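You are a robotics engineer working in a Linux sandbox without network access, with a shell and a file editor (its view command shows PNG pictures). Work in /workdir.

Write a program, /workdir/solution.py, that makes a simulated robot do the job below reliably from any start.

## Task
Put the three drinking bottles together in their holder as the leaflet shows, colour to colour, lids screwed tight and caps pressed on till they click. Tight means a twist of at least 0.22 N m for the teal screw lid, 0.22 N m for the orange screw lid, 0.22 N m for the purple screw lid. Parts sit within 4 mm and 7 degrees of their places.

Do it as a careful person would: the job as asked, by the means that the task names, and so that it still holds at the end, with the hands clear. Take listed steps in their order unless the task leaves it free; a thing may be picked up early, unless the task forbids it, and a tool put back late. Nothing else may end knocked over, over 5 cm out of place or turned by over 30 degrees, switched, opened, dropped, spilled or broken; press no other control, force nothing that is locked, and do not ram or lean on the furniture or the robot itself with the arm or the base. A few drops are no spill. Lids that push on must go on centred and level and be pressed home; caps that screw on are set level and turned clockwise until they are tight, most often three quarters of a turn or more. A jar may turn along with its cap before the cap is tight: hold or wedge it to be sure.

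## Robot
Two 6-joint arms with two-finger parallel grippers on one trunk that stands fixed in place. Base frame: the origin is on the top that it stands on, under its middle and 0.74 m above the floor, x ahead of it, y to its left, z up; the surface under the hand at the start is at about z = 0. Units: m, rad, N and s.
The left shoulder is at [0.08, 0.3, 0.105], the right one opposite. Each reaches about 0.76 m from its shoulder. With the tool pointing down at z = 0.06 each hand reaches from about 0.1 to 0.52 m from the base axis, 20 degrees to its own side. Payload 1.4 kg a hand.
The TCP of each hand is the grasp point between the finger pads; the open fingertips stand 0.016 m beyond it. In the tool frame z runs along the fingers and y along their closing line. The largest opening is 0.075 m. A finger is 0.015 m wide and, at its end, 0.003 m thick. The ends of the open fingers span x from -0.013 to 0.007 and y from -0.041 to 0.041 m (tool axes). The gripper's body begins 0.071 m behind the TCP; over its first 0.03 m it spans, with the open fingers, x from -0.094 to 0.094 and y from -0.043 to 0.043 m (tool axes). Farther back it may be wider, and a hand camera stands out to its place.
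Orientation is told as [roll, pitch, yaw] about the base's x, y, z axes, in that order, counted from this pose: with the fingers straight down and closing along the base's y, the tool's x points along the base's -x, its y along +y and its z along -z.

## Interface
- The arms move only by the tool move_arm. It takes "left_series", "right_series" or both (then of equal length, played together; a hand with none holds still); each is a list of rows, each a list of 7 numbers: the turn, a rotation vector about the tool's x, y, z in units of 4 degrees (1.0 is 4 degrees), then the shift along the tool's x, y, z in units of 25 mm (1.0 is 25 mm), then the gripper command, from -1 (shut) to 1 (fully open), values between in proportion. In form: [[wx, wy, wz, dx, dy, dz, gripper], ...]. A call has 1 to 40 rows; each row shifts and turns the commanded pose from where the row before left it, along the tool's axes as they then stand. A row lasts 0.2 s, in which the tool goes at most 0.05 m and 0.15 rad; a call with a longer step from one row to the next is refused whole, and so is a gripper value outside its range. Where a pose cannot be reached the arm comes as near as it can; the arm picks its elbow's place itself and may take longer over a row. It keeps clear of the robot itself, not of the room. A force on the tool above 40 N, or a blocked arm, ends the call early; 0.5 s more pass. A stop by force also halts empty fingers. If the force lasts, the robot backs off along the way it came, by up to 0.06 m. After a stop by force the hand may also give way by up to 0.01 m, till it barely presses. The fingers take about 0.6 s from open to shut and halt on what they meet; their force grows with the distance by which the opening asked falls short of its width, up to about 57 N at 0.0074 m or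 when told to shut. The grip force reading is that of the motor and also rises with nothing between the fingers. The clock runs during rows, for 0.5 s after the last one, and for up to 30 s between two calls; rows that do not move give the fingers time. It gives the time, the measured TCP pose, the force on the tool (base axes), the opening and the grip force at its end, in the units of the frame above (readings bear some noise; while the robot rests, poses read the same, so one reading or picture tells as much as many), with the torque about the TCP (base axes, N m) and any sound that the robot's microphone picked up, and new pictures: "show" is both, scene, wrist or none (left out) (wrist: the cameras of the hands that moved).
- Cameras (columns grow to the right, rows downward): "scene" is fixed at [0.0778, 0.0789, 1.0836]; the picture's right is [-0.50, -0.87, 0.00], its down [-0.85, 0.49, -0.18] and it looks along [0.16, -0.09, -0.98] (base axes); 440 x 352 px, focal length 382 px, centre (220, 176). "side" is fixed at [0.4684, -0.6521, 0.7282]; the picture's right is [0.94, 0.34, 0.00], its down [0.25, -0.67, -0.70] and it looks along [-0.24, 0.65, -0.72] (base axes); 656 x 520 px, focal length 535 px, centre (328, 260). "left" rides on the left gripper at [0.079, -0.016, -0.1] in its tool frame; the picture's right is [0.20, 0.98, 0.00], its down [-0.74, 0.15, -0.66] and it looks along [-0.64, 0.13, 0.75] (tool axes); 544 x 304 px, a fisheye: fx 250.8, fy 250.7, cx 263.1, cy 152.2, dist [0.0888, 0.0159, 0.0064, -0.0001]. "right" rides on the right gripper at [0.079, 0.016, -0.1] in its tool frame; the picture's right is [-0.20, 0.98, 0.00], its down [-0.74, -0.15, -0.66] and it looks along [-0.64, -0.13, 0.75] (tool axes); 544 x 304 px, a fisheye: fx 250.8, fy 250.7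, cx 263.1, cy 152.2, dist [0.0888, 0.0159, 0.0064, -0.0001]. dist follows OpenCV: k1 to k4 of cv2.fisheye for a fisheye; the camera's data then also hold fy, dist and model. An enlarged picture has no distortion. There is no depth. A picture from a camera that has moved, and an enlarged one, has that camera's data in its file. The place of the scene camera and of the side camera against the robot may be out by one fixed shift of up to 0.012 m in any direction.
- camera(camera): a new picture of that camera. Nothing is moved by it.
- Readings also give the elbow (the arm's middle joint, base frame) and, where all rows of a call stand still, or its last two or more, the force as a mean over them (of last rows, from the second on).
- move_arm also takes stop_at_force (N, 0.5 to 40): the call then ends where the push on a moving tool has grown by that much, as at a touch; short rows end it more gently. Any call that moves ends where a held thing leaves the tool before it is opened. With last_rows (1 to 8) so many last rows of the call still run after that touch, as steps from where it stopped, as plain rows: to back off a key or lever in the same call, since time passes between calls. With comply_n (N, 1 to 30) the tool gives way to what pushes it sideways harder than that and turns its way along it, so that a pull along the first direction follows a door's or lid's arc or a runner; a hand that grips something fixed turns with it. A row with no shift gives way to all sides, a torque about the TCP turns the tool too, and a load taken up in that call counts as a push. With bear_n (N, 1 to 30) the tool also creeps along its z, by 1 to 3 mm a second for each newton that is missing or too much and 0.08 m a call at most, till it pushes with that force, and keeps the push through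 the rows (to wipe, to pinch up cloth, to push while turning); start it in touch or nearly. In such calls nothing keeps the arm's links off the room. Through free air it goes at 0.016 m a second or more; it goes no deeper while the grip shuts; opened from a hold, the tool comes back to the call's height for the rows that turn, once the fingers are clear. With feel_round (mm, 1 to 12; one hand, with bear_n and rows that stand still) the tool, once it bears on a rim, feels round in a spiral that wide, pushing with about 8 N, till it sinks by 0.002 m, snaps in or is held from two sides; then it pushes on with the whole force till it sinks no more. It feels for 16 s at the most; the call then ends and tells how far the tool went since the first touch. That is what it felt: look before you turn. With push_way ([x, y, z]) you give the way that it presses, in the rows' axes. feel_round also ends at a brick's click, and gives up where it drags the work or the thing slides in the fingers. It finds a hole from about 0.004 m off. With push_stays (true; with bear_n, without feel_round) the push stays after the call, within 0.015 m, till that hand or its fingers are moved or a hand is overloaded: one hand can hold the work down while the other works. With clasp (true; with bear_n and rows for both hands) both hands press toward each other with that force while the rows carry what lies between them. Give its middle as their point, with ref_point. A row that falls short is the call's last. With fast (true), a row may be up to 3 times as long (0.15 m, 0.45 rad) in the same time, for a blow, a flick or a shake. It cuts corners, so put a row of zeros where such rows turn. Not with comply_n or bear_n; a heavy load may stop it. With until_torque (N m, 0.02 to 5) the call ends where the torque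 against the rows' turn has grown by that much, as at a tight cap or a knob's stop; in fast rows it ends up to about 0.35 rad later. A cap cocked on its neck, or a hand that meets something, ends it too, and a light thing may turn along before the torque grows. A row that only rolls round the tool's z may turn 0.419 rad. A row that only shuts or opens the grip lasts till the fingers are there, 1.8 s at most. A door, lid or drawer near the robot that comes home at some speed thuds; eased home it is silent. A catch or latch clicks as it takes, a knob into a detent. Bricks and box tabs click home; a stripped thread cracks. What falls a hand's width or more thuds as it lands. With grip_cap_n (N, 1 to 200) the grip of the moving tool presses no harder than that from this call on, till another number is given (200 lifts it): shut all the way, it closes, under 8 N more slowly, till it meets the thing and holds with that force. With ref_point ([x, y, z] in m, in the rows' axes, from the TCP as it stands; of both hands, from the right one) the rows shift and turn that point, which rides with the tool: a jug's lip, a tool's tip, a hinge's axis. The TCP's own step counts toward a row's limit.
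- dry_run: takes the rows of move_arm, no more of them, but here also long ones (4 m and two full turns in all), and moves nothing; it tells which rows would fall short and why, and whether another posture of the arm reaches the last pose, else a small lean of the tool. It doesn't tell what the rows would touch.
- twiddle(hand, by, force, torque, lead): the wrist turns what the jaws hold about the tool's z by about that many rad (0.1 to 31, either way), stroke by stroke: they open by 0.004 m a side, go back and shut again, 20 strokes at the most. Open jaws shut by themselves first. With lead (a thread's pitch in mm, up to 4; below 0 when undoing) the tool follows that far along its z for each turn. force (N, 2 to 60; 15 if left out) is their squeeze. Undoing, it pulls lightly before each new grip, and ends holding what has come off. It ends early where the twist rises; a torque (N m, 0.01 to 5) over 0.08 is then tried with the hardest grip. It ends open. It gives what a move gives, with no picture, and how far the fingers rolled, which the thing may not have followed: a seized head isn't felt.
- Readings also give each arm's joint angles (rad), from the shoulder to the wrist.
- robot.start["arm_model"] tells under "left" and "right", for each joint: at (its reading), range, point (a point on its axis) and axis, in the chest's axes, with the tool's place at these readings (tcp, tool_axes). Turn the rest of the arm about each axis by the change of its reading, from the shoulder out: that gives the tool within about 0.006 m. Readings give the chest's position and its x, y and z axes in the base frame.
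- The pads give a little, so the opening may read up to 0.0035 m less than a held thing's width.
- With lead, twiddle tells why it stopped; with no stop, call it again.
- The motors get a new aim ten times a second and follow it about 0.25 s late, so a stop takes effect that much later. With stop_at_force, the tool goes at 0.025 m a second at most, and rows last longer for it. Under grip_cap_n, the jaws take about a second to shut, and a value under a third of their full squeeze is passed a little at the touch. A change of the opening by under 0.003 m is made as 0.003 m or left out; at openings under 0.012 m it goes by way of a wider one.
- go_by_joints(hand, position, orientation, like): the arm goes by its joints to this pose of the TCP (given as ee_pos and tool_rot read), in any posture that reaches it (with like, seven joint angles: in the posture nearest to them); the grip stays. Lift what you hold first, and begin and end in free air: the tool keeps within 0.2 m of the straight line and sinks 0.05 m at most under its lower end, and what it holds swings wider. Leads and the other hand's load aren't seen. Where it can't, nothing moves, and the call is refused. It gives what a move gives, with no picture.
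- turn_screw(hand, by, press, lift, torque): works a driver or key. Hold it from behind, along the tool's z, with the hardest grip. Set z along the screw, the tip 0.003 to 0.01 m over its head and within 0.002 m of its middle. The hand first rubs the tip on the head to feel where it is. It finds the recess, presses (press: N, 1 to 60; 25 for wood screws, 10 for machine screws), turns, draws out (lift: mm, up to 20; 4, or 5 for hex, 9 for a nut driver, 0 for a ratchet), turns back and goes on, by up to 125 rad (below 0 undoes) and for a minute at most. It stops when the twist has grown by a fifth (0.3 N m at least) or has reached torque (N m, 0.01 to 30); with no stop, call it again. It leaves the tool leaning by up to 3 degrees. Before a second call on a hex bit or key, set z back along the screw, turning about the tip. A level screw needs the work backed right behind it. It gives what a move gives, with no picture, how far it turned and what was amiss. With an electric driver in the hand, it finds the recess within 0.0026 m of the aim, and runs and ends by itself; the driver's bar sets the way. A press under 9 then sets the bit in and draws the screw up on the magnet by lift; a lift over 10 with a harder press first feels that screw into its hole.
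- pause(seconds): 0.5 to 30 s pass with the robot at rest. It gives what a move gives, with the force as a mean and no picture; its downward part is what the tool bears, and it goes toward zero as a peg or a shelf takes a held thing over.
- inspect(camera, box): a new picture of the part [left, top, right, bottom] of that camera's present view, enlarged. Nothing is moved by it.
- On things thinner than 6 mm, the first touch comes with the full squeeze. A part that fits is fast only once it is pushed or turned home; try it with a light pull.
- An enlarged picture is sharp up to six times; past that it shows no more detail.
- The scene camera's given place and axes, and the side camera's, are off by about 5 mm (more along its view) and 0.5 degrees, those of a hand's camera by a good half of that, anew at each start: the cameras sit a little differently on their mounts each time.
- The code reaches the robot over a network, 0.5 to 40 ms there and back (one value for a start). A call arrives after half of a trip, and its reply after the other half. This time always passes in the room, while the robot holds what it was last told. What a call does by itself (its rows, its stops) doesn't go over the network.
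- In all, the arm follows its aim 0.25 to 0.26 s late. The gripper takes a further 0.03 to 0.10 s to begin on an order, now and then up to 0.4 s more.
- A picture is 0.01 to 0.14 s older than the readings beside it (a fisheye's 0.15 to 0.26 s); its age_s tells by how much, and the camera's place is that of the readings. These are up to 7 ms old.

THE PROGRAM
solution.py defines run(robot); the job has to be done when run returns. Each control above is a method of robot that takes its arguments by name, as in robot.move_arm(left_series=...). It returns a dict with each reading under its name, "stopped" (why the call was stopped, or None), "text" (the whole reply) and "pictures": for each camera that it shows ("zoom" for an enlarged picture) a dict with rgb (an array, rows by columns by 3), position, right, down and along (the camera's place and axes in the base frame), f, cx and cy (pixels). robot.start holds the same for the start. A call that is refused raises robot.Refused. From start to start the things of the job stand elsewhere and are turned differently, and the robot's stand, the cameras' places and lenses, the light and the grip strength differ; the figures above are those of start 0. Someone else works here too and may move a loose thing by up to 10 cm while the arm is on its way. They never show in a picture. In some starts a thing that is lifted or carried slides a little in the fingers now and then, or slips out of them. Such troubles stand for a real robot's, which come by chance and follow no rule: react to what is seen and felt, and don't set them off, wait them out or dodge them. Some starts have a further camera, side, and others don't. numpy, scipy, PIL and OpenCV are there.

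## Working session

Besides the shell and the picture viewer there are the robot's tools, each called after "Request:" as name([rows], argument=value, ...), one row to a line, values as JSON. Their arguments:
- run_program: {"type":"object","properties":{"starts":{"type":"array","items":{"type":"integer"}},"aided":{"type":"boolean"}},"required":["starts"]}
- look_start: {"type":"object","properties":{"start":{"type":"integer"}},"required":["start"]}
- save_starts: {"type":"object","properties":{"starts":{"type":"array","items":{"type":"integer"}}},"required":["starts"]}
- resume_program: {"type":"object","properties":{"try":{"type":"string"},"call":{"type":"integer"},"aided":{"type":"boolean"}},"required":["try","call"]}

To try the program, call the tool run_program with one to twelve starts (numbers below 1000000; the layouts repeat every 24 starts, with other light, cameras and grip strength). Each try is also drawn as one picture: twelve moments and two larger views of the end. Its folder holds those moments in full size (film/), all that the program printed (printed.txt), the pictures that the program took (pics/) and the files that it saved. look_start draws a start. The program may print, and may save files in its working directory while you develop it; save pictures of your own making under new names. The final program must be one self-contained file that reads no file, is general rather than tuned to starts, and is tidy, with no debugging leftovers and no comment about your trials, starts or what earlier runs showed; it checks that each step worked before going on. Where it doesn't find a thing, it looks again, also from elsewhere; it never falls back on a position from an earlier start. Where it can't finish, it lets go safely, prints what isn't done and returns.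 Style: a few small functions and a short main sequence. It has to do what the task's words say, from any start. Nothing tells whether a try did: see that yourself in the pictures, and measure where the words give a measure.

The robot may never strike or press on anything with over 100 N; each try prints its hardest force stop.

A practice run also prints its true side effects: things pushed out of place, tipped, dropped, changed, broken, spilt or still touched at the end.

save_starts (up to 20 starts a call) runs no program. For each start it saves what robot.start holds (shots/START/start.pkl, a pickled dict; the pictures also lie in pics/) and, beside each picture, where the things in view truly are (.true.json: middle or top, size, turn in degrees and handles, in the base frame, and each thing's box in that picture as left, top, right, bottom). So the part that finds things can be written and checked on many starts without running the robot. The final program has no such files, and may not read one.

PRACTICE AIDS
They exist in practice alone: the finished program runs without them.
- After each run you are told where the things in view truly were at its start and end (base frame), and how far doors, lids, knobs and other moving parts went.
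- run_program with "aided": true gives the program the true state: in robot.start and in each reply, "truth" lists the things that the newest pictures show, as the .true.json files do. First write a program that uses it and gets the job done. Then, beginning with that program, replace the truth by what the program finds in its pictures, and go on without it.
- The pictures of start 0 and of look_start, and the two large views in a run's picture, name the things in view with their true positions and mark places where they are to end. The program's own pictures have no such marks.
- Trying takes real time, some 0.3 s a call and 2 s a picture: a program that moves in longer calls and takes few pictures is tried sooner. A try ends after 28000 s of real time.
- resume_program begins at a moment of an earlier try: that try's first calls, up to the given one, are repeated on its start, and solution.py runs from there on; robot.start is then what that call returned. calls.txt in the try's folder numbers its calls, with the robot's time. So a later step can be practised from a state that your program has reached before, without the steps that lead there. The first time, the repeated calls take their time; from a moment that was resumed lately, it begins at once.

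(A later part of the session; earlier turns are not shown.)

```bash
cd /workdir && cat src/p4_vision.py
```

```text
# ---------------------------------------------------------------------------------------------- seeing

PAINTS = {"teal": ((160, 0.25, 0.04), (200, 1, 9)), "orange": ((5, 0.5, 0.06), (31, 1, 9)),
          "purple": ((250, 0.22, 0.04), (300, 1, 9)), "wood": ((20, 0.18, 0.2), (45, 0.6, 9)),
          "white": ((0, 0, 0.45), (360, 0.25, 9)), "dark": ((0, 0, 0), (360, 0.6, 0.6))}


def contrast(a, b):
    """Product of two colour differences, in which hue counts more than brightness."""
    grey_a, grey_b = a.mean(-1), b.mean(-1)
    return 3 * (a * b).sum(-1) - 8 * grey_a * grey_b


class View:
    """A picture, the camera frame that took it, and the arms as they stood."""

    def __init__(self, world, picture, camera, offset):
        self.world, self.camera, self.offset = world, camera, offset
        self.rgb, self.lens = picture["rgb"], picture.get("dist")
        self.focal = np.array([picture["f"], picture.get("fy", picture["f"])])
        self.centre = np.array([picture["cx"], picture["cy"]]) - 0.5
        self.size = np.array(self.rgb.shape[1::-1])
        self.image = cv2.GaussianBlur(self.rgb.astype(np.float32), (0, 0), 0.7)
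        self.refresh()

    def refresh(self):
        self.pose = self.camera.pose() @ self.offset
        self.eye, self.inverse = self.pose[:3, 3], inv(self.pose)
        balls = np.vstack([np.c_[arm.balls(arm.q, arm.width)] for arm in self.world.arms] + [POSTS])
        self.balls = balls[norm(balls[:, :3] - self.eye, axis=1) > 0.055]
        self.doubt = self.camera.jacobian() @ self.world.belief.P @ self.camera.jacobian().T

    def own_covariance(self, T):
        """The camera's share in the doubt about where a thing at pose T will show."""
        return adjoint(inv(T)) @ self.doubt @ adjoint(inv(T)).T

    def pixels(self, points):
        ahead = carry(self.inverse, points)
        if self.lens is None:
            return ahead[..., :2] / np.maximum(ahead[..., 2:], MM) * self.focal + self.centre
        off = angle_between(ahead, Z)[..., None]
        return unit(ahead[..., :2]) * off * np.polyval([*self.lens[::-1], 1], off ** 2) * self.focal + self.centre

    def pixel_size(self, point):
        return norm(point - self.eye) / self.focal[0]

    def shows(self, points, but=None):
        """Which points lie in the picture with nothing known in front of them."""
        pixels = self.pixels(points)
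        seen = np.all((pixels > 3) & (pixels < self.size - 4), axis=1)
        seen[seen] = in_sight(self.world, self.eye, points[seen], self.balls, but)
        return seen

    def outline(self, thing, T, spacing):
        """The thing's edges at pose T: their points, pixels, normals and groups, and which of them show."""
        points, directions, groups = thing.shape.edges(carry(inv(T), self.eye[None])[0], spacing)
        pixels = self.pixels(carry(T, points))
        along = unit(self.pixels(carry(T, points + directions * 1e-4)) - pixels)
        return points, pixels, along[:, ::-1] * [1, -1], groups, self.shows(carry(T, points), thing)

    def marks(self, thing, T):
        """For each of the thing's paints, the pixels at which it should show."""
        eye = carry(inv(T), self.eye[None])[0]
        for paint, marks in thing.shape.marks.items():
            marks = carry(T, marks[~thing.shape.hides(marks, eye)])
            marks = marks[self.shows(marks, thing)]
            if len(marks) > 3:
                yield paint or thing.paint, self.pixels(marks)

    def sample(self, layer, pixels):
        at = pixels.astype(np.float32).reshape(len(pixels), -1, 2)
        values = cv2.remap(layer, at[..., 0], at[..., 1], cv2.INTER_LINEAR, borderMode=cv2.BORDER_REPLICATE)
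        return values.reshape(pixels.shape[:-1] + layer.shape[2:])

    def paints(self):
        _, saturation, value = cv2.split(cv2.cvtColor(self.image[::4, ::4].copy(), cv2.COLOR_RGB2HSV))
        pale = saturation <= max(0.4, np.percentile(saturation, 20))
        white = np.median(self.image[::4, ::4][pale & (value >= np.percentile(value[pale], 75))], 0)
        hsv = cv2.cvtColor(self.image / (white + 1), cv2.COLOR_RGB2HSV)
        return {name: cv2.inRange(hsv, *limits) for name, limits in PAINTS.items()}

    def grain(self):
        """Edge strength, and its direction as cosine and sine of the doubled angle."""
        dx, dy = (cv2.Sobel(self.image, -1, *order) / (4 * self.image.mean(-1, keepdims=True) + 100)
                  for order in ((1, 0), (0, 1)))
        xx, xy, yy = contrast(dx, dx), contrast(dx, dy), contrast(dy, dy)
        return np.array([xx + yy, xx - yy, 2 * xy]) / (xx + yy + 0.012)

    def nearest_edges(self, pixels, normals, sigma):
        """For each pixel, how far along its normal the likeliest edge lies, and how clear that is."""
        offsets = np.arange(-int(2 * sigma) - 2, int(2 * sigma) + 2.1, 0.5)
        line = pixels[:, None] + normals[:, None] * offsets[:, None]
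        colours = sum(self.sample(self.image, line + k * normals[:, None, ::-1] * [1, -1]) for k in (-1, 0, 1)) / 3
        change, offsets = colours[:, 4:] - colours[:, :-4], offsets[2:-2]
        slope = np.sqrt(np.maximum(contrast(change, change), 1e-6))
        relative = slope / ((colours[:, 4:] + colours[:, :-4]).mean(-1) / 2 + 25)
        clear = relative ** 2 / (relative ** 2 + 0.07 ** 2) * np.sqrt(slope / slope.max(1, keepdims=True))
        before, here, after = slope[:, :-2], slope[:, 1:-1], slope[:, 2:]
        clear, offsets = clear[:, 1:-1] * (here >= before) * (here > after), offsets[1:-1]
        best = np.arange(len(pixels)), (clear * np.exp(-0.5 * (offsets / sigma) ** 2)).argmax(1)
        vertex = 0.25 * (before - after)[best] / np.minimum((before + after - 2 * here)[best], -1e-6)
        return offsets[best[1]] + np.clip(vertex, -0.5, 0.5), clear[best]


def in_sight(world, eye, points, balls, but=None):
    """Which points neither the arms nor a known thing hide from the eye."""
    things = [thing for thing in world.things if thing.found and thing is not but]
    bounds = np.vstack([*((*thing.middle(), thing.shape.reach) for thing in things), balls + [0, 0, 0, 1.5 * MM]])
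    along = unit(points - eye) @ (bounds[:, :3] - eye).T
    passes = ((bounds[:, :3] - eye) ** 2).sum(1) - along ** 2 < bounds[:, 3] ** 2
    seen = ~(passes & (along > 0) & (along < norm(points - eye, axis=1)[:, None]))[:, len(things):].any(1)
    for thing, near in zip(things, passes.T):
        near = near & seen
        if near.any():
            T = inv(thing.pose())
            seen[near] = ~thing.shape.hides(carry(T, points[near]), carry(T, eye[None])[0])
    return seen


class Fit:
    """A thing's outline fitted to a picture, starting near a pose whose covariance is given."""

    def __init__(self, view, thing, start, covariance, step):
        self.thing, self.start, self.step, self.quality, self.surprise = thing, start, step, 0, np.inf
        size = view.pixel_size(carry(start, thing.shape.middle[None])[0])
        finest = max(1, 0.3 * MM / size)
        prior = inv(covariance + np.diag(spread(0.2, 0.2) ** 2))
        for sigma in finest * np.array([4, 3, 2.2, 1.6, 1.2, 1, 1]):
            self.pose = stepped(start, self.step)
            spacing = max(3 * size, thing.shape.reach / 60, MM)
            points, pixels, normals, groups, seen = view.outline(thing, self.pose, spacing)
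            self.share = seen.mean()
            if seen.sum() < 20:
                return
            points, pixels, normals, groups = points[seen], pixels[seen], normals[seen], groups[seen]
            moved = view.pixels(carry(self.pose, points + 1e-5 * np.eye(3)[:, None])) - pixels
            J = (moved * normals).sum(-1).T * 1e5
            J = np.c_[J, np.cross(points, J)]
            gaps, clear = view.nearest_edges(pixels, normals, sigma)
            gaps, members = gaps + J @ self.step, groups[:, None] == np.unique(groups)
            for k in range(4):
                weights = clear / (1 + ((gaps - J @ self.step) / (sigma * (0.7 if k else 2))) ** 2) ** 2
                weights /= (0.7 * sigma) ** 2
                shared = (J * weights[:, None]).T @ members
                bias = shared / (weights @ members + (0.3 * finest) ** -2)
                self.information = (J * weights[:, None]).T @ J - bias @ shared.T
                self.pull = J.T @ (weights * gaps) - bias @ ((weights * gaps) @ members)
                self.step = solve(self.information + prior, self.pull)
        self.pose, self.surprise = stepped(start, self.step), np.sqrt(self.step @ prior @ self.step)
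        self.edges = np.mean(clear * np.exp(-0.5 * ((gaps - J @ self.step) / finest) ** 2))
        self.painted = min((view.sample(view.paints[paint], marks).mean() / 255
                            for paint, marks in view.marks(thing, self.pose)), default=0.6)
        self.quality = self.edges * min(1, 0.3 + self.painted) * len(gaps) / (len(gaps) + 5)
        if thing.kind == "basket":
            self.quality = self.edges * len(gaps) / (len(gaps) + 5) * slotted(view, thing, self.pose)


def slotted(view, basket, T):
    """A factor for a basket's fit: over 1 if the 18 slots show in its wall, under 1 if they do not."""
    eye = carry(inv(T), view.eye[None])[0]
    height, angle = grid((0.025, 0.031, 0.045, 0.051), np.arange(-55, 56, 2.5) * DEG + np.arctan2(eye[1], eye[0])).T
    wall = 0.0203 * radial(angle) + height[:, None] * Z
    seen = ~basket.shape.hides(wall, eye) & view.shows(carry(T, wall), basket)
    if seen.mean() < 0.25:
        return 0.85
    before, here, after = (np.log(view.sample(view.image, view.pixels(carry(T @ spin(Z, turn), wall[seen]))).mean(1) + 10)
                           for turn in (-10 * DEG, 0, 10 * DEG))
    ripple = np.clip(here - (before + after) / 2, -0.3, 0.3)
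    return 0.5 + abs(np.mean(ripple * np.exp(18j * angle[seen]))) / np.sqrt(np.mean(ripple ** 2) / 2 + 0.012 ** 2)


def slide_over(view, thing, start, covariance, layers):
    """Slide the thing's outline over the picture; the best score and the step that gives it."""
    middle = thing.shape.middle
    size = view.pixel_size(carry(start, middle[None])[0])
    _, pixels, normals, _, seen = view.outline(thing, start, max(3 * size, thing.shape.reach / 14))
    if seen.sum() < 10:
        return 0, np.zeros(6)
    centre, *nudged = view.pixels(carry(stepped(start, np.vstack([np.zeros(6), 1e-5 * np.eye(6)])), middle[None]))
    H = (np.vstack(nudged) - centre).T * 1e5
    scatter = H @ covariance @ H.T + 4 * np.eye(2)
    stride = max(1, int(0.8 * MM / size))
    span = np.minimum(3 * np.sqrt(np.diag(scatter)) / stride, 90).astype(int)
    x, y = normals[seen].T / np.sqrt(seen.sum() + 0.3 * (~seen).sum())
    probes = [("cosine", pixels[seen], x * x - y * y), ("sine", pixels[seen], 2 * x * y)]
    probes += [(paint, marks, np.full(len(marks), 0.3 / len(marks) / len(thing.shape.marks)))
               for paint, marks in view.marks(thing, start)]
    score, window = np.zeros(2 * span[::-1] + 1, np.float32), (2 * span + 1).tolist()
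    for name, places, weights in probes:
        layer = layers(name, stride)
        for place, weight in zip(((places + 0.5) / stride - 0.5).tolist(), weights.tolist()):
            cv2.scaleAdd(cv2.getRectSubPix(layer, window, place), weight, score, score)
    shifts = grid(*(np.arange(-n, n + 1) * stride for n in span))
    score = score.T.ravel() - 0.004 * (shifts @ inv(scatter) * shifts).sum(1)
    return score.max(), covariance @ H.T @ solve(scatter, shifts[score.argmax()])


def best_fits(view, thing, starts, count, unexplained=1):
    """Fits of the thing from those starts (poses with their covariances) that match the picture best."""
    @functools.cache
    def layers(name, stride):
        grain = {"cosine": view.grain[1], "sine": view.grain[2]}
        layer = grain[name] * stride ** 0.5 if name in grain else view.paints[name] / np.float32(255)
        layer = cv2.resize(layer * unexplained, None, fx=1 / stride, fy=1 / stride, interpolation=cv2.INTER_AREA)
        return cv2.GaussianBlur(layer, (0, 0), 1.2)

    slid = sorted(((*slide_over(view, thing, *start, layers), start) for start in starts), key=lambda s: -s[0])
    return [Fit(view, thing, *start, step) for score, step, start in slid[:count] if score > 0.2]


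def learn(view, thing, fit):
    soften = inv(np.eye(6) + fit.information @ np.diag(spread(0.15, 0.25) ** 2))
    pull = fit.pull + fit.information @ (step_between(thing.pose(), fit.pose) - fit.step)
    view.world.belief.update(thing.jacobian_against(view.camera), soften @ fit.information, soften @ pull)
    thing.fit = fit
    view.refresh()


def track(view, thing, least=0.35):
    """Fit a known thing, weigh the trust in it and let the belief learn from it. True if it shows."""
    start, detail = thing.pose(), thing.shape.radius / view.pixel_size(thing.middle())
    share = view.outline(thing, start, thing.shape.reach / 10)[-1].mean()
    if share < 0.15 or detail < 4 or view.pixel_size(thing.middle()) > 2.5 * MM:
        return False
    H = thing.jacobian_against(view.camera)
    covariance = H @ view.world.belief.P @ H.T
    leans = [covariance[k] / np.sqrt(covariance[k, k]) for k in (3, 4) if covariance[k, k] > (3 * DEG) ** 2]
    steps = [np.zeros(6)] + [lean * size for lean in leans for size in (-2, -1, 1, 2)]
    fits = best_fits(view, thing, [(stepped(start, step), covariance) for step in steps], 2)
    fit = max((f for f in fits if f.surprise < 6 and f.share > 0.6 * share), key=lambda f: f.quality, default=None)
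    thing.fit = fit
    evidence = (fit.quality if fit else 0) - (0.52 if thing.kind == "basket" else 0.45)
    thing.trust = min(thing.trust + evidence * min(1, 1.5 * share) * min(1, detail / 20 + (evidence > 0)), 0.45)
    if fit and fit.quality >= least:
        learn(view, thing, fit)
    return bool(fit) and fit.quality >= least


def resting_poses(thing, spot, upset):
    """Poses in which the thing may rest round a spot; upset ones lie on their side or stand on their head."""
    shape = thing.shape
    if thing.kind == "holder":
        turn, aside = grid(np.arange(-28, 29, 4) * DEG, (-0.07, 0, 0.07)).T
        return pose([*spot, 0]) @ spin(Z, turn) @ slide(Y, aside)
    if thing.kind == "leaflet":
        offsets = grid((-0.06, 0, 0.06), np.arange(-0.14, 0.15, 0.07), [0.133])
        return pose([*spot, 0] + offsets) @ spin(Y, -59.5 * DEG)
    leans = [(0, 0)]
    if thing.kind in ("lid", "cap"):
        leans += [(turn, 18 * DEG) for turn in around(6)]
    if thing.kind in ("bottle", "basket") or upset and thing.kind != "cup":
        leans += [(turn, np.pi / 2) for turn in around(48 if thing.kind == "straw" else 20)]
    if upset and thing.kind not in ("straw", "cup"):
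        leans += [(0, np.pi)]
    turn, lean = np.array(leans).T
    middle = pose([*spot, 0]) @ slide(Z, resting_height(shape, np.cos(lean)))
    return middle @ spin(Z, turn) @ spin(Y, lean) @ pose(-shape.middle)


def resting_height(shape, upright):
    """Height of the middle of a round part at rest, half a board over the table; upright is its axis' z."""
    lowest = np.multiply.outer(np.sqrt(1 - np.minimum(upright ** 2, 1)), shape.corners[:, 0]) \
        - np.multiply.outer(upright, shape.corners[:, 1] - shape.height / 2)
    return 4 * MM + lowest.max(-1)


def unexplained_part(view):
    """A mask of the pixels that neither the arms nor a known thing cover."""
    mask = np.ones(view.size[::-1], np.uint8)
    for thing in view.world.things:
        if thing.found and thing.paint != "dark" and isinstance(thing.shape, Turned):
            pixels = view.pixels(thing.hull())
            hull = cv2.convexHull(np.clip(pixels, -3000, 3000).astype(np.int32))
            cv2.polylines(cv2.fillConvexPoly(mask, hull, 0), [hull], True, 0, 3 + int(8 * MM / view.pixel_size(thing.middle())))
    for *centre, radius in view.balls[carry(view.inverse, view.balls[:, :3])[:, 2] > 0.05]:
        size = (radius + 0.012 * norm(centre - view.eye)) / view.pixel_size(centre)
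        cv2.circle(mask, np.clip(view.pixels(np.array([centre]))[0], -3000, 3000).astype(int), int(size), 0, -1)
    return mask.astype(np.float32)


def likely_spots(view, thing, unexplained, count):
    """Places on the table where unexplained edges and the thing's colour come together."""
    low, high = view.world.table
    xs, ys = (np.arange(a, b, 5 * MM) for a, b in zip(low, high))
    paint = cv2.dilate(view.paints[thing.paint], np.ones((5, 5), np.uint8)) / np.float32(255)
    busy = cv2.GaussianBlur(paint * (view.grain[0] + 0.3 * bool(thing.colour)) * unexplained, (0, 0), 2)
    heights = {"straw": (0.06, 0.08, 0.1, 0.12, 0.14), "bottle": (0.03, 0.06), "basket": (0.03, 0.06),
               "leaflet": (0.133,)}.get(thing.kind, (0.03,))
    cells = grid(xs, ys, heights)
    heat = view.sample(busy, view.pixels(cells).reshape(len(xs), -1, 2)).ravel()
    heat[heat > 0.05] *= view.shows(cells[heat > 0.05])
    heat, cells = heat.reshape(-1, len(heights)).mean(1), grid(xs, ys)
    width = min(thing.shape.reach, 1.5 * thing.shape.radius) / 0.01
    heat = cv2.GaussianBlur(heat.reshape(len(xs), -1), (0, 0), width, borderType=cv2.BORDER_CONSTANT)
    peaks = np.flatnonzero((heat == cv2.dilate(heat, np.ones((7, 7), np.uint8))) & (heat > 0.03))
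    return cells[peaks[np.argsort(-heat.ravel()[peaks])][:count]]


def resting_covariance(thing, T):
    """How far a thing at rest may be from one of its resting poses, in its own axes."""
    wander = min(7 + thing.shape.reach * 100, 20)
    sigma = {"holder": spread([wander, wander, 0.3], [0.2, 0.2, 3]),
             "leaflet": spread([wander, wander, 10], [1, 2, 3])}.get(thing.kind, spread([wander, wander, 4], 6))
    A = adjoint(inv(T) @ pose(carry(T, thing.shape.middle[None])[0]))
    return A * sigma ** 2 @ A.T


def search(view, things, upset=False):
    """Look for missing things in a picture; where several would fit one place, the best fit takes it."""
    if all(thing.found for thing in things):
        return
    unexplained, fits = unexplained_part(view), []
    for thing in {(thing.name, thing.shape): thing for thing in things if not thing.found}.values():
        for spot in likely_spots(view, thing, unexplained, 14 if thing.kind in ("basket", "straw", "cup") else 4):
            starts = [(T, resting_covariance(thing, T) + view.own_covariance(T))
                      for T in resting_poses(thing, spot, upset)]
            fits += best_fits(view, thing, starts, 3, unexplained)
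    view.fits = fits
    for fit in sorted((f for f in fits if f.quality > 0.35 and f.share > 0.35), key=lambda f: -f.quality * f.share ** 0.3):
        thing = next((t for t in things if (t.name, t.shape) == (fit.thing.name, fit.thing.shape) and not t.found), None)
        T = set_down(fit, view.eye)
        if thing and has_room(view, thing, T, unexplained):
            thing.reset(T, spread(0, 0))
            view.world.belief.P[thing.slot, thing.slot] = resting_covariance(thing, T)
            thing.trust, thing.looks = 0, 0
            thing.found = track(view, thing, least=0.57 if thing.kind == "basket" else 0.5)
            unexplained = unexplained_part(view)


def set_down(fit, eye):
    """The fitted pose, slid along the line of sight till the thing rests on the table or a board."""
    middle, start = (carry(T, fit.thing.shape.middle[None])[0] for T in (fit.pose, fit.start))
    rest = resting_height(fit.thing.shape, fit.pose[2, 2]) if isinstance(fit.thing.shape, Turned) else start[2]
    return pose((middle - eye) * (rest - middle[2]) / (middle - eye)[2]) @ fit.pose


def has_room(view, thing, T, unexplained):
    """Whether a thing at T keeps out of the known ones, and out of their part of the picture."""
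    _, pixels, _, _, seen = view.outline(thing, T, thing.shape.reach / 10)
    middle = carry(T, thing.shape.middle[None])
    apart = np.all(cdist(middle, POSTS[:, :3]) > POSTS[:, 3] + 0.7 * thing.shape.radius) and all(
        other.shape.bulk(carry(inv(other.pose()), middle)) > 0.4 * thing.shape.radius
        for other in view.world.things
        if other.found and not other.rides_on(thing) and {other.kind, thing.kind} != {"basket", "cup"})
    return apart and seen.mean() > 0.35 and view.sample(unexplained, pixels[seen]).mean() > 0.5
```

```bash
cd /workdir && cat src/p5_plan.py src/p6_world.py src/p7_grasp.py
```

```text
# ---------------------------------------------------------------------------------------------- planning

PATH_MARGIN = 0.018


def gap_to_balls(centres, radii, balls, margin):
    points = centres.reshape(-1, 3)
    gap, near = np.ones(len(points)), cdist(points, balls[::5, :3]).min(1) < 0.22
    gap[near] = (cdist(points[near], balls[:, :3]) - balls[:, 3] - margin).min(1)
    return (gap.reshape(centres.shape[:-1]) - radii).min(-1)


def self_clearance(world, arm, q, centres, radii):
    """The gap that an arm's balls leave to the margins within which the robot refuses to near itself."""
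    other, hand, sizes = world.other(arm), centres[..., 10:, :], radii[10:]
    folded = norm(hand[..., None, :] - centres[..., None, :3, :], axis=-1) - sizes[:, None] - radii[:3]
    wrist_out = ((arm.frames(q)[5][..., :3, 3] - arm.foot) * radial(q[..., 0])).sum(-1)
    return np.min([gap_to_balls(centres, radii, POLE, 0.028 + 0.08 * POLE[:, 2]),
                   gap_to_balls(centres, radii, np.c_[other.balls(other.q, other.width)][::2], 0.025),
                   gap_to_balls(hand, sizes, FEET, 0.031), folded.min((-2, -1)) - 0.012, wrist_out - 0.025], 0)


def clearance(world, arm, q, width, load=None, skip=(), floor_scale=1):
    """For each row of joint angles, the least gap between the arm with its load and all else."""
    centres, radii = arm.balls(q, width, load)
    points = centres.reshape(-1, 3)
    gap = (world.walls - points[:, :2]).min(1)
    for thing in world.things:
        if thing.found and thing not in skip and not thing.rides_on(arm):
            near = np.flatnonzero(cdist(points, [thing.middle()])[:, 0] < thing.shape.reach + 0.07)
            gap[near] = np.minimum(gap[near], thing.shape.distance(carry(inv(thing.pose()), points[near])))
    above = centres[..., 5:, 2] - radii[5:] - world.floor
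    return np.min([(gap.reshape(centres.shape[:-1]) - radii).min(-1), floor_scale * above.min(-1),
                   self_clearance(world, arm, q, centres, radii)], 0)


def find_path(world, arm, goal):
    """A free way in joint space: straight if that is clear, else by raised or random points."""
    ends = np.array([arm.q, goal])
    gaps = functools.partial(clearance, world, arm, width=arm.width, load=arm.carried())
    end_gaps, end_places = gaps(ends), arm.tool_at(ends)[:, :3, 3]

    @functools.cache
    def clear(a, b):
        q = arm.sweep(points[a], points[b], 0.012)
        wanted = (end_gaps - 2 * MM + 0.2 * cdist(arm.tool_at(q)[:, :3, 3], end_places)).min(1)
        return np.all(gaps(q) >= np.minimum(wanted, PATH_MARGIN))

    rise = np.linspace(0, 1, 30)[:, None]
    detours = -0.7 * rise ** 0.7 * np.eye(6)[1] + 0.45 * rise * world.random.normal(size=(30, 6))
    points = np.clip(np.vstack([ends[0] + detours, ends[1] + detours]), LOWEST - 0.03, HIGHEST + 0.03)
    points[[0, 30]] = ends
    lengths = cdist(points, points)
    routes = sorted(itertools.product(range(30), range(30, 60)),
                    key=lambda r: lengths[0, r[0]] + lengths[r] + lengths[r[1], 30])
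    for a, b in routes:
        legs = [(i, j) for i, j in ((0, a), (a, b), (b, 30)) if i != j]
        if all(clear(*leg) for leg in sorted(legs, key=lambda leg: leg == (a, b))):
            return np.vstack([arm.sweep(points[i], points[j], 0.04) for i, j in legs])
    raise Trouble(f"no free way for the {arm.name} arm")


def travel(world, arm, goal):
    if norm(goal - arm.q) > 0.03 and arm.follow(find_path(world, arm, goal), rest=2):
        raise Trouble(f"the {arm.name} arm was stopped on its way: {arm.reply['stopped']}")


# ---------------------------------------------------------------------------------------------- the world

BOARD, OVER_ALL, SURE = 0.008, 0.17, 0.28


class World:
    """The robot and all that is known of the table."""

    def __init__(self, robot):
        self.robot, self.belief, self.random = robot, Belief(), np.random.default_rng(0)
        self.arms = [Arm(self.belief, robot, name) for name in ("left", "right")]
        self.scene = Frame(self.belief, frame_of(robot.start["pictures"]["scene"]), spread(8, 0.5))
        self.holder, self.leaflet = Thing(self.belief, "holder"), Thing(self.belief, "leaflet")
        self.parts = {kind: [Thing(self.belief, kind, None if kind in ("basket", "straw") else colour)
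                             for colour in COLOURS] for kind in SEATS}
        self.places, before = {}, [None] * len(COLOURS)
        for kind, seat in SEATS.items():
            seats = self.parts.get(seat.on, [self.holder] * len(COLOURS))
            self.places[kind] = before = [Place(kind, *each) for each in zip(COLOURS, seats, before)]
        self.needed = [self.holder, self.leaflet, *itertools.chain(*self.parts.values())]
        self.things = self.needed + [Thing(self.belief, "cup") for _ in COLOURS]
        self.table = np.array([[-0.04, -0.7], [0.72, 0.85]])
        self.floor, self.walls, self.upset = OVER_ALL, np.array([0.5, 0.5]), False

    def other(self, arm):
        return self.arms[arm is self.arms[0]]

    def overview(self):
        """The scene camera's picture, put together from nine enlarged ones."""
        first = self.robot.start["pictures"]["scene"]
        height, width = first["rgb"].shape[:2]
        tiles = [[self.robot.inspect(camera="scene", box=[j * width / 3, i * height / 3, (j + 1) * width / 3,
                                                          (i + 1) * height / 3])["pictures"]["zoom"]["rgb"]
                  for j in range(3)] for i in range(3)]
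        rgb = np.vstack([np.hstack([cv2.resize(tile, (width, height)) for tile in row]) for row in tiles])
        return View(self, {"rgb": rgb, **{k: 3 * first[k] for k in ("f", "cx", "cy")}}, self.scene, pose())

    def wide_view(self, arm):
        picture = self.robot.camera(camera=arm.name)["pictures"][arm.name]
        return View(self, picture, arm.camera, inv(arm.reading @ arm.mount) @ frame_of(picture))

    def close_view(self, arm, points):
        """A picture enlarged round some points, from a hand's camera or, with no arm, from the scene camera."""
        name, camera = (arm.name, arm.camera) if arm else ("scene", self.scene)
        whole = View(self, self.robot.start["pictures"][name], camera, pose())
        pixels = np.clip(whole.pixels(points), 0, whole.size)
        half = np.clip(np.ptp(pixels, axis=0).max() / 2 + 15, 45, 150) * np.ones(2) if arm else whole.size / 12
        middle = np.clip((pixels.max(0) + pixels.min(0)) / 2, half, whole.size - half)
        picture = self.robot.inspect(camera=name, box=np.r_[middle - half, middle + half].tolist())["pictures"]["zoom"]
        return View(self, picture, camera, inv(arm.reading @ arm.mount) @ frame_of(picture) if arm else pose())

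    def follow_things(self, view, first=()):
        """Track the known things in a picture, and return those that show."""
        rest = sorted((t for t in self.things if t not in first), key=lambda t: t.paint in ("white", "dark"))
        shown = [thing for thing in [*first, *rest] if thing.found and track(view, thing)]
        for thing in self.things:
            thing.found = thing.found and (thing.trust > -0.05 or thing.parent is not None)
        return shown

    def take_in(self, view):
        """Track the known things in a picture and search it for the missing ones."""
        self.follow_things(view)
        if not all(thing.found for thing in self.needed):
            search(view, [self.holder])
            self.mark_out()
            search(view, [self.leaflet])
            for paint in (*COLOURS, "white", "dark"):
                search(view, [thing for thing in self.things if thing.paint == paint], self.upset)

    def look_at(self, arm, things, points=None):
        """Close looks from the hand's camera and from the scene camera; the things that either one shows."""
        if points is None:
            points = np.vstack([thing.hull() for thing in things])
        return {thing for eye in (arm, None) for thing in self.follow_things(self.close_view(eye, points), things)}

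    def lose(self, part):
        """Forget where a part is; it may have fallen and lie in any way."""
        part.attach(None)
        part.found, self.upset = False, True

    def mark_out(self):
        """Bound the table and the walls, which are laid out round the holder."""
        if self.holder.found and self.walls[1] == 0.5:
            x, y, _ = self.holder.middle()
            self.table = np.array([[-0.04, y - 0.57], [x + 0.38, y + 0.6]])
            self.walls = np.array([x + 0.39, y + 0.6])


def park(world, *arms):
    for arm in arms:
        travel(world, arm, arm.parked)


def move_to_see(world, points, weights):
    """Bring the camera of either hand to where it sees most of these weighted points; returns that arm."""
    choices = []
    for arm in world.arms:
        q = world.random.uniform([-1.9, -0.8, 0.6, 0, -1.1, -1.6], [1.9, 1.3, 2.7, 1.45, 1.1, 1.6], (2500, 6))
        eyes = arm.tool_at(q) @ arm.mount
        q, eyes = (a[(eyes[:, 2, 2] < -0.35) & (eyes[:, 2, 3] > OVER_ALL + 0.04)] for a in (q, eyes))
        x, y, z = np.moveaxis(carry(inv(eyes), points), -1, 0)
        distance = np.sqrt(x * x + y * y + z * z)
        steep = eyes[:, 2, 3, None] / distance
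        worth = weights * (np.abs(x) < 0.8 * z) * (np.abs(y + 0.25 * z) < 0.27 * z) \
            * np.exp(-((distance - 0.3) / 0.25) ** 2 - ((steep - 0.75) / 0.25) ** 2)
        best = np.argsort(-worth.sum(1))[:40]
        other = world.other(arm)
        balls = np.vstack([POSTS, np.c_[other.balls(other.parked, WIDE)]])
        for k in best[clearance(world, arm, q[best], arm.width, arm.carried()) > 0.02][:12]:
            seen = in_sight(world, eyes[k, :3, 3], points, balls)
            choices.append((worth[k] @ seen * (1 - 0.04 * norm(q[k] - arm.q)), arm, q[k]))
    for _, arm, q in sorted(choices, key=lambda choice: -choice[0]):
        with contextlib.suppress(Trouble):
            park(world, world.other(arm))
            travel(world, arm, q)
            return arm
    raise Trouble("no place to look from")


def examine(world, thing):
    """Look closely at a thing from above and, if doubt remains, with a hand's camera. True if it shows."""
    thing.looks += 1
    shown = world.follow_things(world.close_view(None, thing.hull()), [thing])
    if thing.found and (thing not in shown or thing.trust < SURE):
        arm = move_to_see(world, thing.middle()[None] + thing.shape.reach * Z, 1)
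        shown += world.follow_things(world.close_view(arm, thing.hull()), [thing])
    return thing in shown


def survey(world):
    """Look, from above and then with the hands' cameras, until the place of every part is sure."""
    park(world, *world.arms)
    world.holder.loosen(spread([1, 1, 0], [0, 0, 0.3]))
    world.floor, view = OVER_ALL, world.overview()
    world.take_in(view)
    world.bare = bare_table(view)
    cells = grid(*(np.arange(a, b, 0.02) for a, b in zip(*world.table)), [0.03])
    unseen = 1 - 0.8 * view.shows(cells)
    for _ in range(30):
        doubtful = [t for t in world.needed if t.found and t.trust < SURE and t.looks < 3 and not t.parent]
        if doubtful:
            examine(world, min(doubtful, key=lambda t: t.trust))
        elif not all(thing.found for thing in world.needed):
            view = world.wide_view(move_to_see(world, cells, unseen))
            world.take_in(view)
            unseen *= 1 - 0.8 * view.shows(cells) * (norm(cells - view.eye, axis=1) < 0.55)
        else:
            break
    park(world, *world.arms)
    world.floor = BOARD


def bare_table(view):
    """Points on the table, each with the radius within which the picture shows no board or other thing."""
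    xs, ys = (np.arange(a, b, 0.01) for a, b in zip(*view.world.table))
    cells = grid(xs, ys, [0])
    plain = view.shows(cells) & (view.sample(view.paints["white"], view.pixels(cells)) > 250)
    room = cv2.distanceTransform(np.pad(plain.reshape(len(xs), -1), 1).astype(np.uint8), cv2.DIST_L2, 5)
    return cells, 0.01 * room[1:-1, 1:-1].ravel()


# ---------------------------------------------------------------------------------------------- grasps

# For each part, the heights on its axis at which it may be held, and its width there.
HOLDS = {"bottle": ((0.078, 0.06), 0.058), "basket": ((0.069,), 0.0476), "lid": ((0.021, 0.028), 0.057),
         "straw": ((0.145,), 0.014), "cap": ((0.023, 0.029), 0.039)}
SPINS = spin(Z, around(48))
STAND_OFF, LIFT = 0.06, 0.06
CAP_PUSH, LID_PUSH = 16, 34


def opening_for(part):
    return min(HOLDS[part.kind][1] + 0.022, WIDE)


def grips_on(world, arm, part):
    """Poses of the tool in the part's axes, with the fingers across it, and how much each is disliked."""
    heights = HOLDS[part.kind][0]
    height, tilt, back = grid(heights, np.arange(-150, 151, 10) * DEG, (0, 6 * MM)).T
    grips = slide(Z, height) @ spin(Y, np.pi - tilt) @ slide(Z, -back)
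    hand = arm.links[-1][1]
    free = (part.shape.distance(carry(grips, hand[:, :3])) - hand[:, 3]).min(1) > 8 * MM
    dislike = ((tilt - 30 * DEG) / (60 * DEG)) ** 2 / 2 + 0.3 * (height != heights[0]) + 0.6 * (back > 0)
    return grips[free], (dislike + part.mishaps * world.random.random(len(grips)))[free]


def hold_costs(world, arm, part, T, grips, rise, force=0):
    """For each spin of the part at pose T and each grip, the cost of holding it there and above; inf if that fails."""
    tool = (T @ SPINS)[:, None] @ grips
    q = arm.joints_for(np.array([tool, tool @ slide(Z, -STAND_OFF), slide(Z, rise / 2) @ tool, slide(Z, rise) @ tool]))
    room, costs = slack(q).min(0), np.full(tool.shape[:2], np.inf)
    able = (room > 0.03) & (tool[..., 2, 3] - np.abs(tool[..., 2, 1]) * opening_for(part) / 2 > world.floor)
    if able.any():
        gap = clearance(world, arm, q[:, able], opening_for(part), skip=[part], floor_scale=4).min(0)
        bent = np.abs(q[0, able, 4:]) @ [0.25, 0.1] + np.maximum(0, 1 - room[able] / 0.15) ** 2
        give = arm.give(q[0, able], force)
        costs[able] = np.where((gap > 2.5 * MM) & (give < 1),
                               bent + give ** 2 + 4 * np.maximum(0, 1 - gap / 0.015) ** 2, np.inf)
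    return costs


def seat_costs(world, part, place, arm, grips):
    return hold_costs(world, arm, part, place.pose(), grips, SEATS[part.kind].clear + 0.03,
                      CAP_PUSH * (part.kind == "cap"))


def table_costs(world, part, T, arm, grips):
    return hold_costs(world, arm, part, T, grips, LIFT)


Plan = collections.namedtuple("Plan", "cost arm part grip")


def cheapest(choices):
    return min(choices, key=lambda choice: choice[0])


def plan_move(world, part, start, end_costs):
    """The cheapest way to take a part from a pose, given what each arm and grip costs at the other end."""
    plans = []
    for arm in world.arms:
        grips, costs = grips_on(world, arm, part)
        at_start = table_costs(world, part, start, arm, grips)
        costs = costs + at_start.min(0)
        able = np.isfinite(costs)
        if able.any():
            costs[able] += end_costs(arm, grips[able]).min(0)
        k = costs.argmin()
        plans.append(Plan(costs[k], arm, part, SPINS[at_start[:, k].argmin()] @ grips[k]))
    return cheapest(plans)


def plan_delivery(world, part, start, place):
    return plan_move(world, part, start, functools.partial(seat_costs, world, part, place))


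def stopovers(world, part):
    """Poses on the bare table in which a part may be put down, each with the fear that it rolls away."""
    (cells, room), random = world.bare, np.random.default_rng(part.mishaps)
    near = (cells[:, 0] > 0.1) & (cells[:, 0] < 0.5) & (np.abs(cells[:, 1]) < 0.5) & (room > 0.025)
    for cell in random.permutation(cells[near])[:400]:
        lean = random.choice({"basket": (0, 86), "straw": (90,)}.get(part.kind, (0, 90))) * DEG
        T = pose(cell + (resting_height(part.shape, np.cos(lean)) - BOARD / 2) * Z) \
            @ spin(Z, random.uniform(0, 2 * np.pi)) @ spin(Y, lean) @ pose(-part.shape.middle)
        hull = carry(T, part.shape.hull()[:, :3])
        beneath = cdist(carry(T, np.outer((0, 0.5, 1), Z * part.shape.height))[:, :2], cells[:, :2]).argmin(1)
        if room[beneath].min() > 0.02 and all(t.shape.bulk(carry(inv(t.pose()), hull)).min() > 0.02
                                              for t in world.things if t.found and t is not part):
            yield T, 2 * (lean > 0)


def plan_stopover(world, part, place, first_leg):
    """A stopover from which a part can go on to its place, if it has one: the cost, the first leg and the pose."""
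    best, tried = (np.inf, None, None), 0
    for T, fear in stopovers(world, part):
        leg = first_leg(T)
        if leg.cost + fear < best[0]:
            onward = plan_delivery(world, part, T, place).cost if place else 0
            best = cheapest([best, (leg.cost + fear + onward, leg, T)])
        tried += np.isfinite(best[0])
        if tried > 30:
            break
    return best


def plan_stroke(world, lid):
    """The arm, and the tool's poses in the bottle's axes, for the best clockwise stroke on a lid."""
    grips = slide(Z, SEATS["lid"].height + 0.026) @ spin(Y, np.pi - np.arange(0, 41, 5) * DEG)
    best = (0, None, None)
    for arm in world.arms:
        worth = np.maximum(1 - hold_costs(world, arm, lid, lid.parent.pose(), grips, 0, LID_PUSH) / 2.5, -100)
        runs = np.cumsum([np.roll(worth, k, 0) for k in range(26)], 0)
        length, first, grip = np.unravel_index(runs.argmax(), runs.shape)
        if length >= 3 and runs.max() > best[0]:
            best = runs.max(), arm, SPINS[first - np.arange(length + 1)] @ grips[grip]
    if best[1] is None:
        raise Trouble(f"no room to turn the {lid.name}")
    return best[1:]
```

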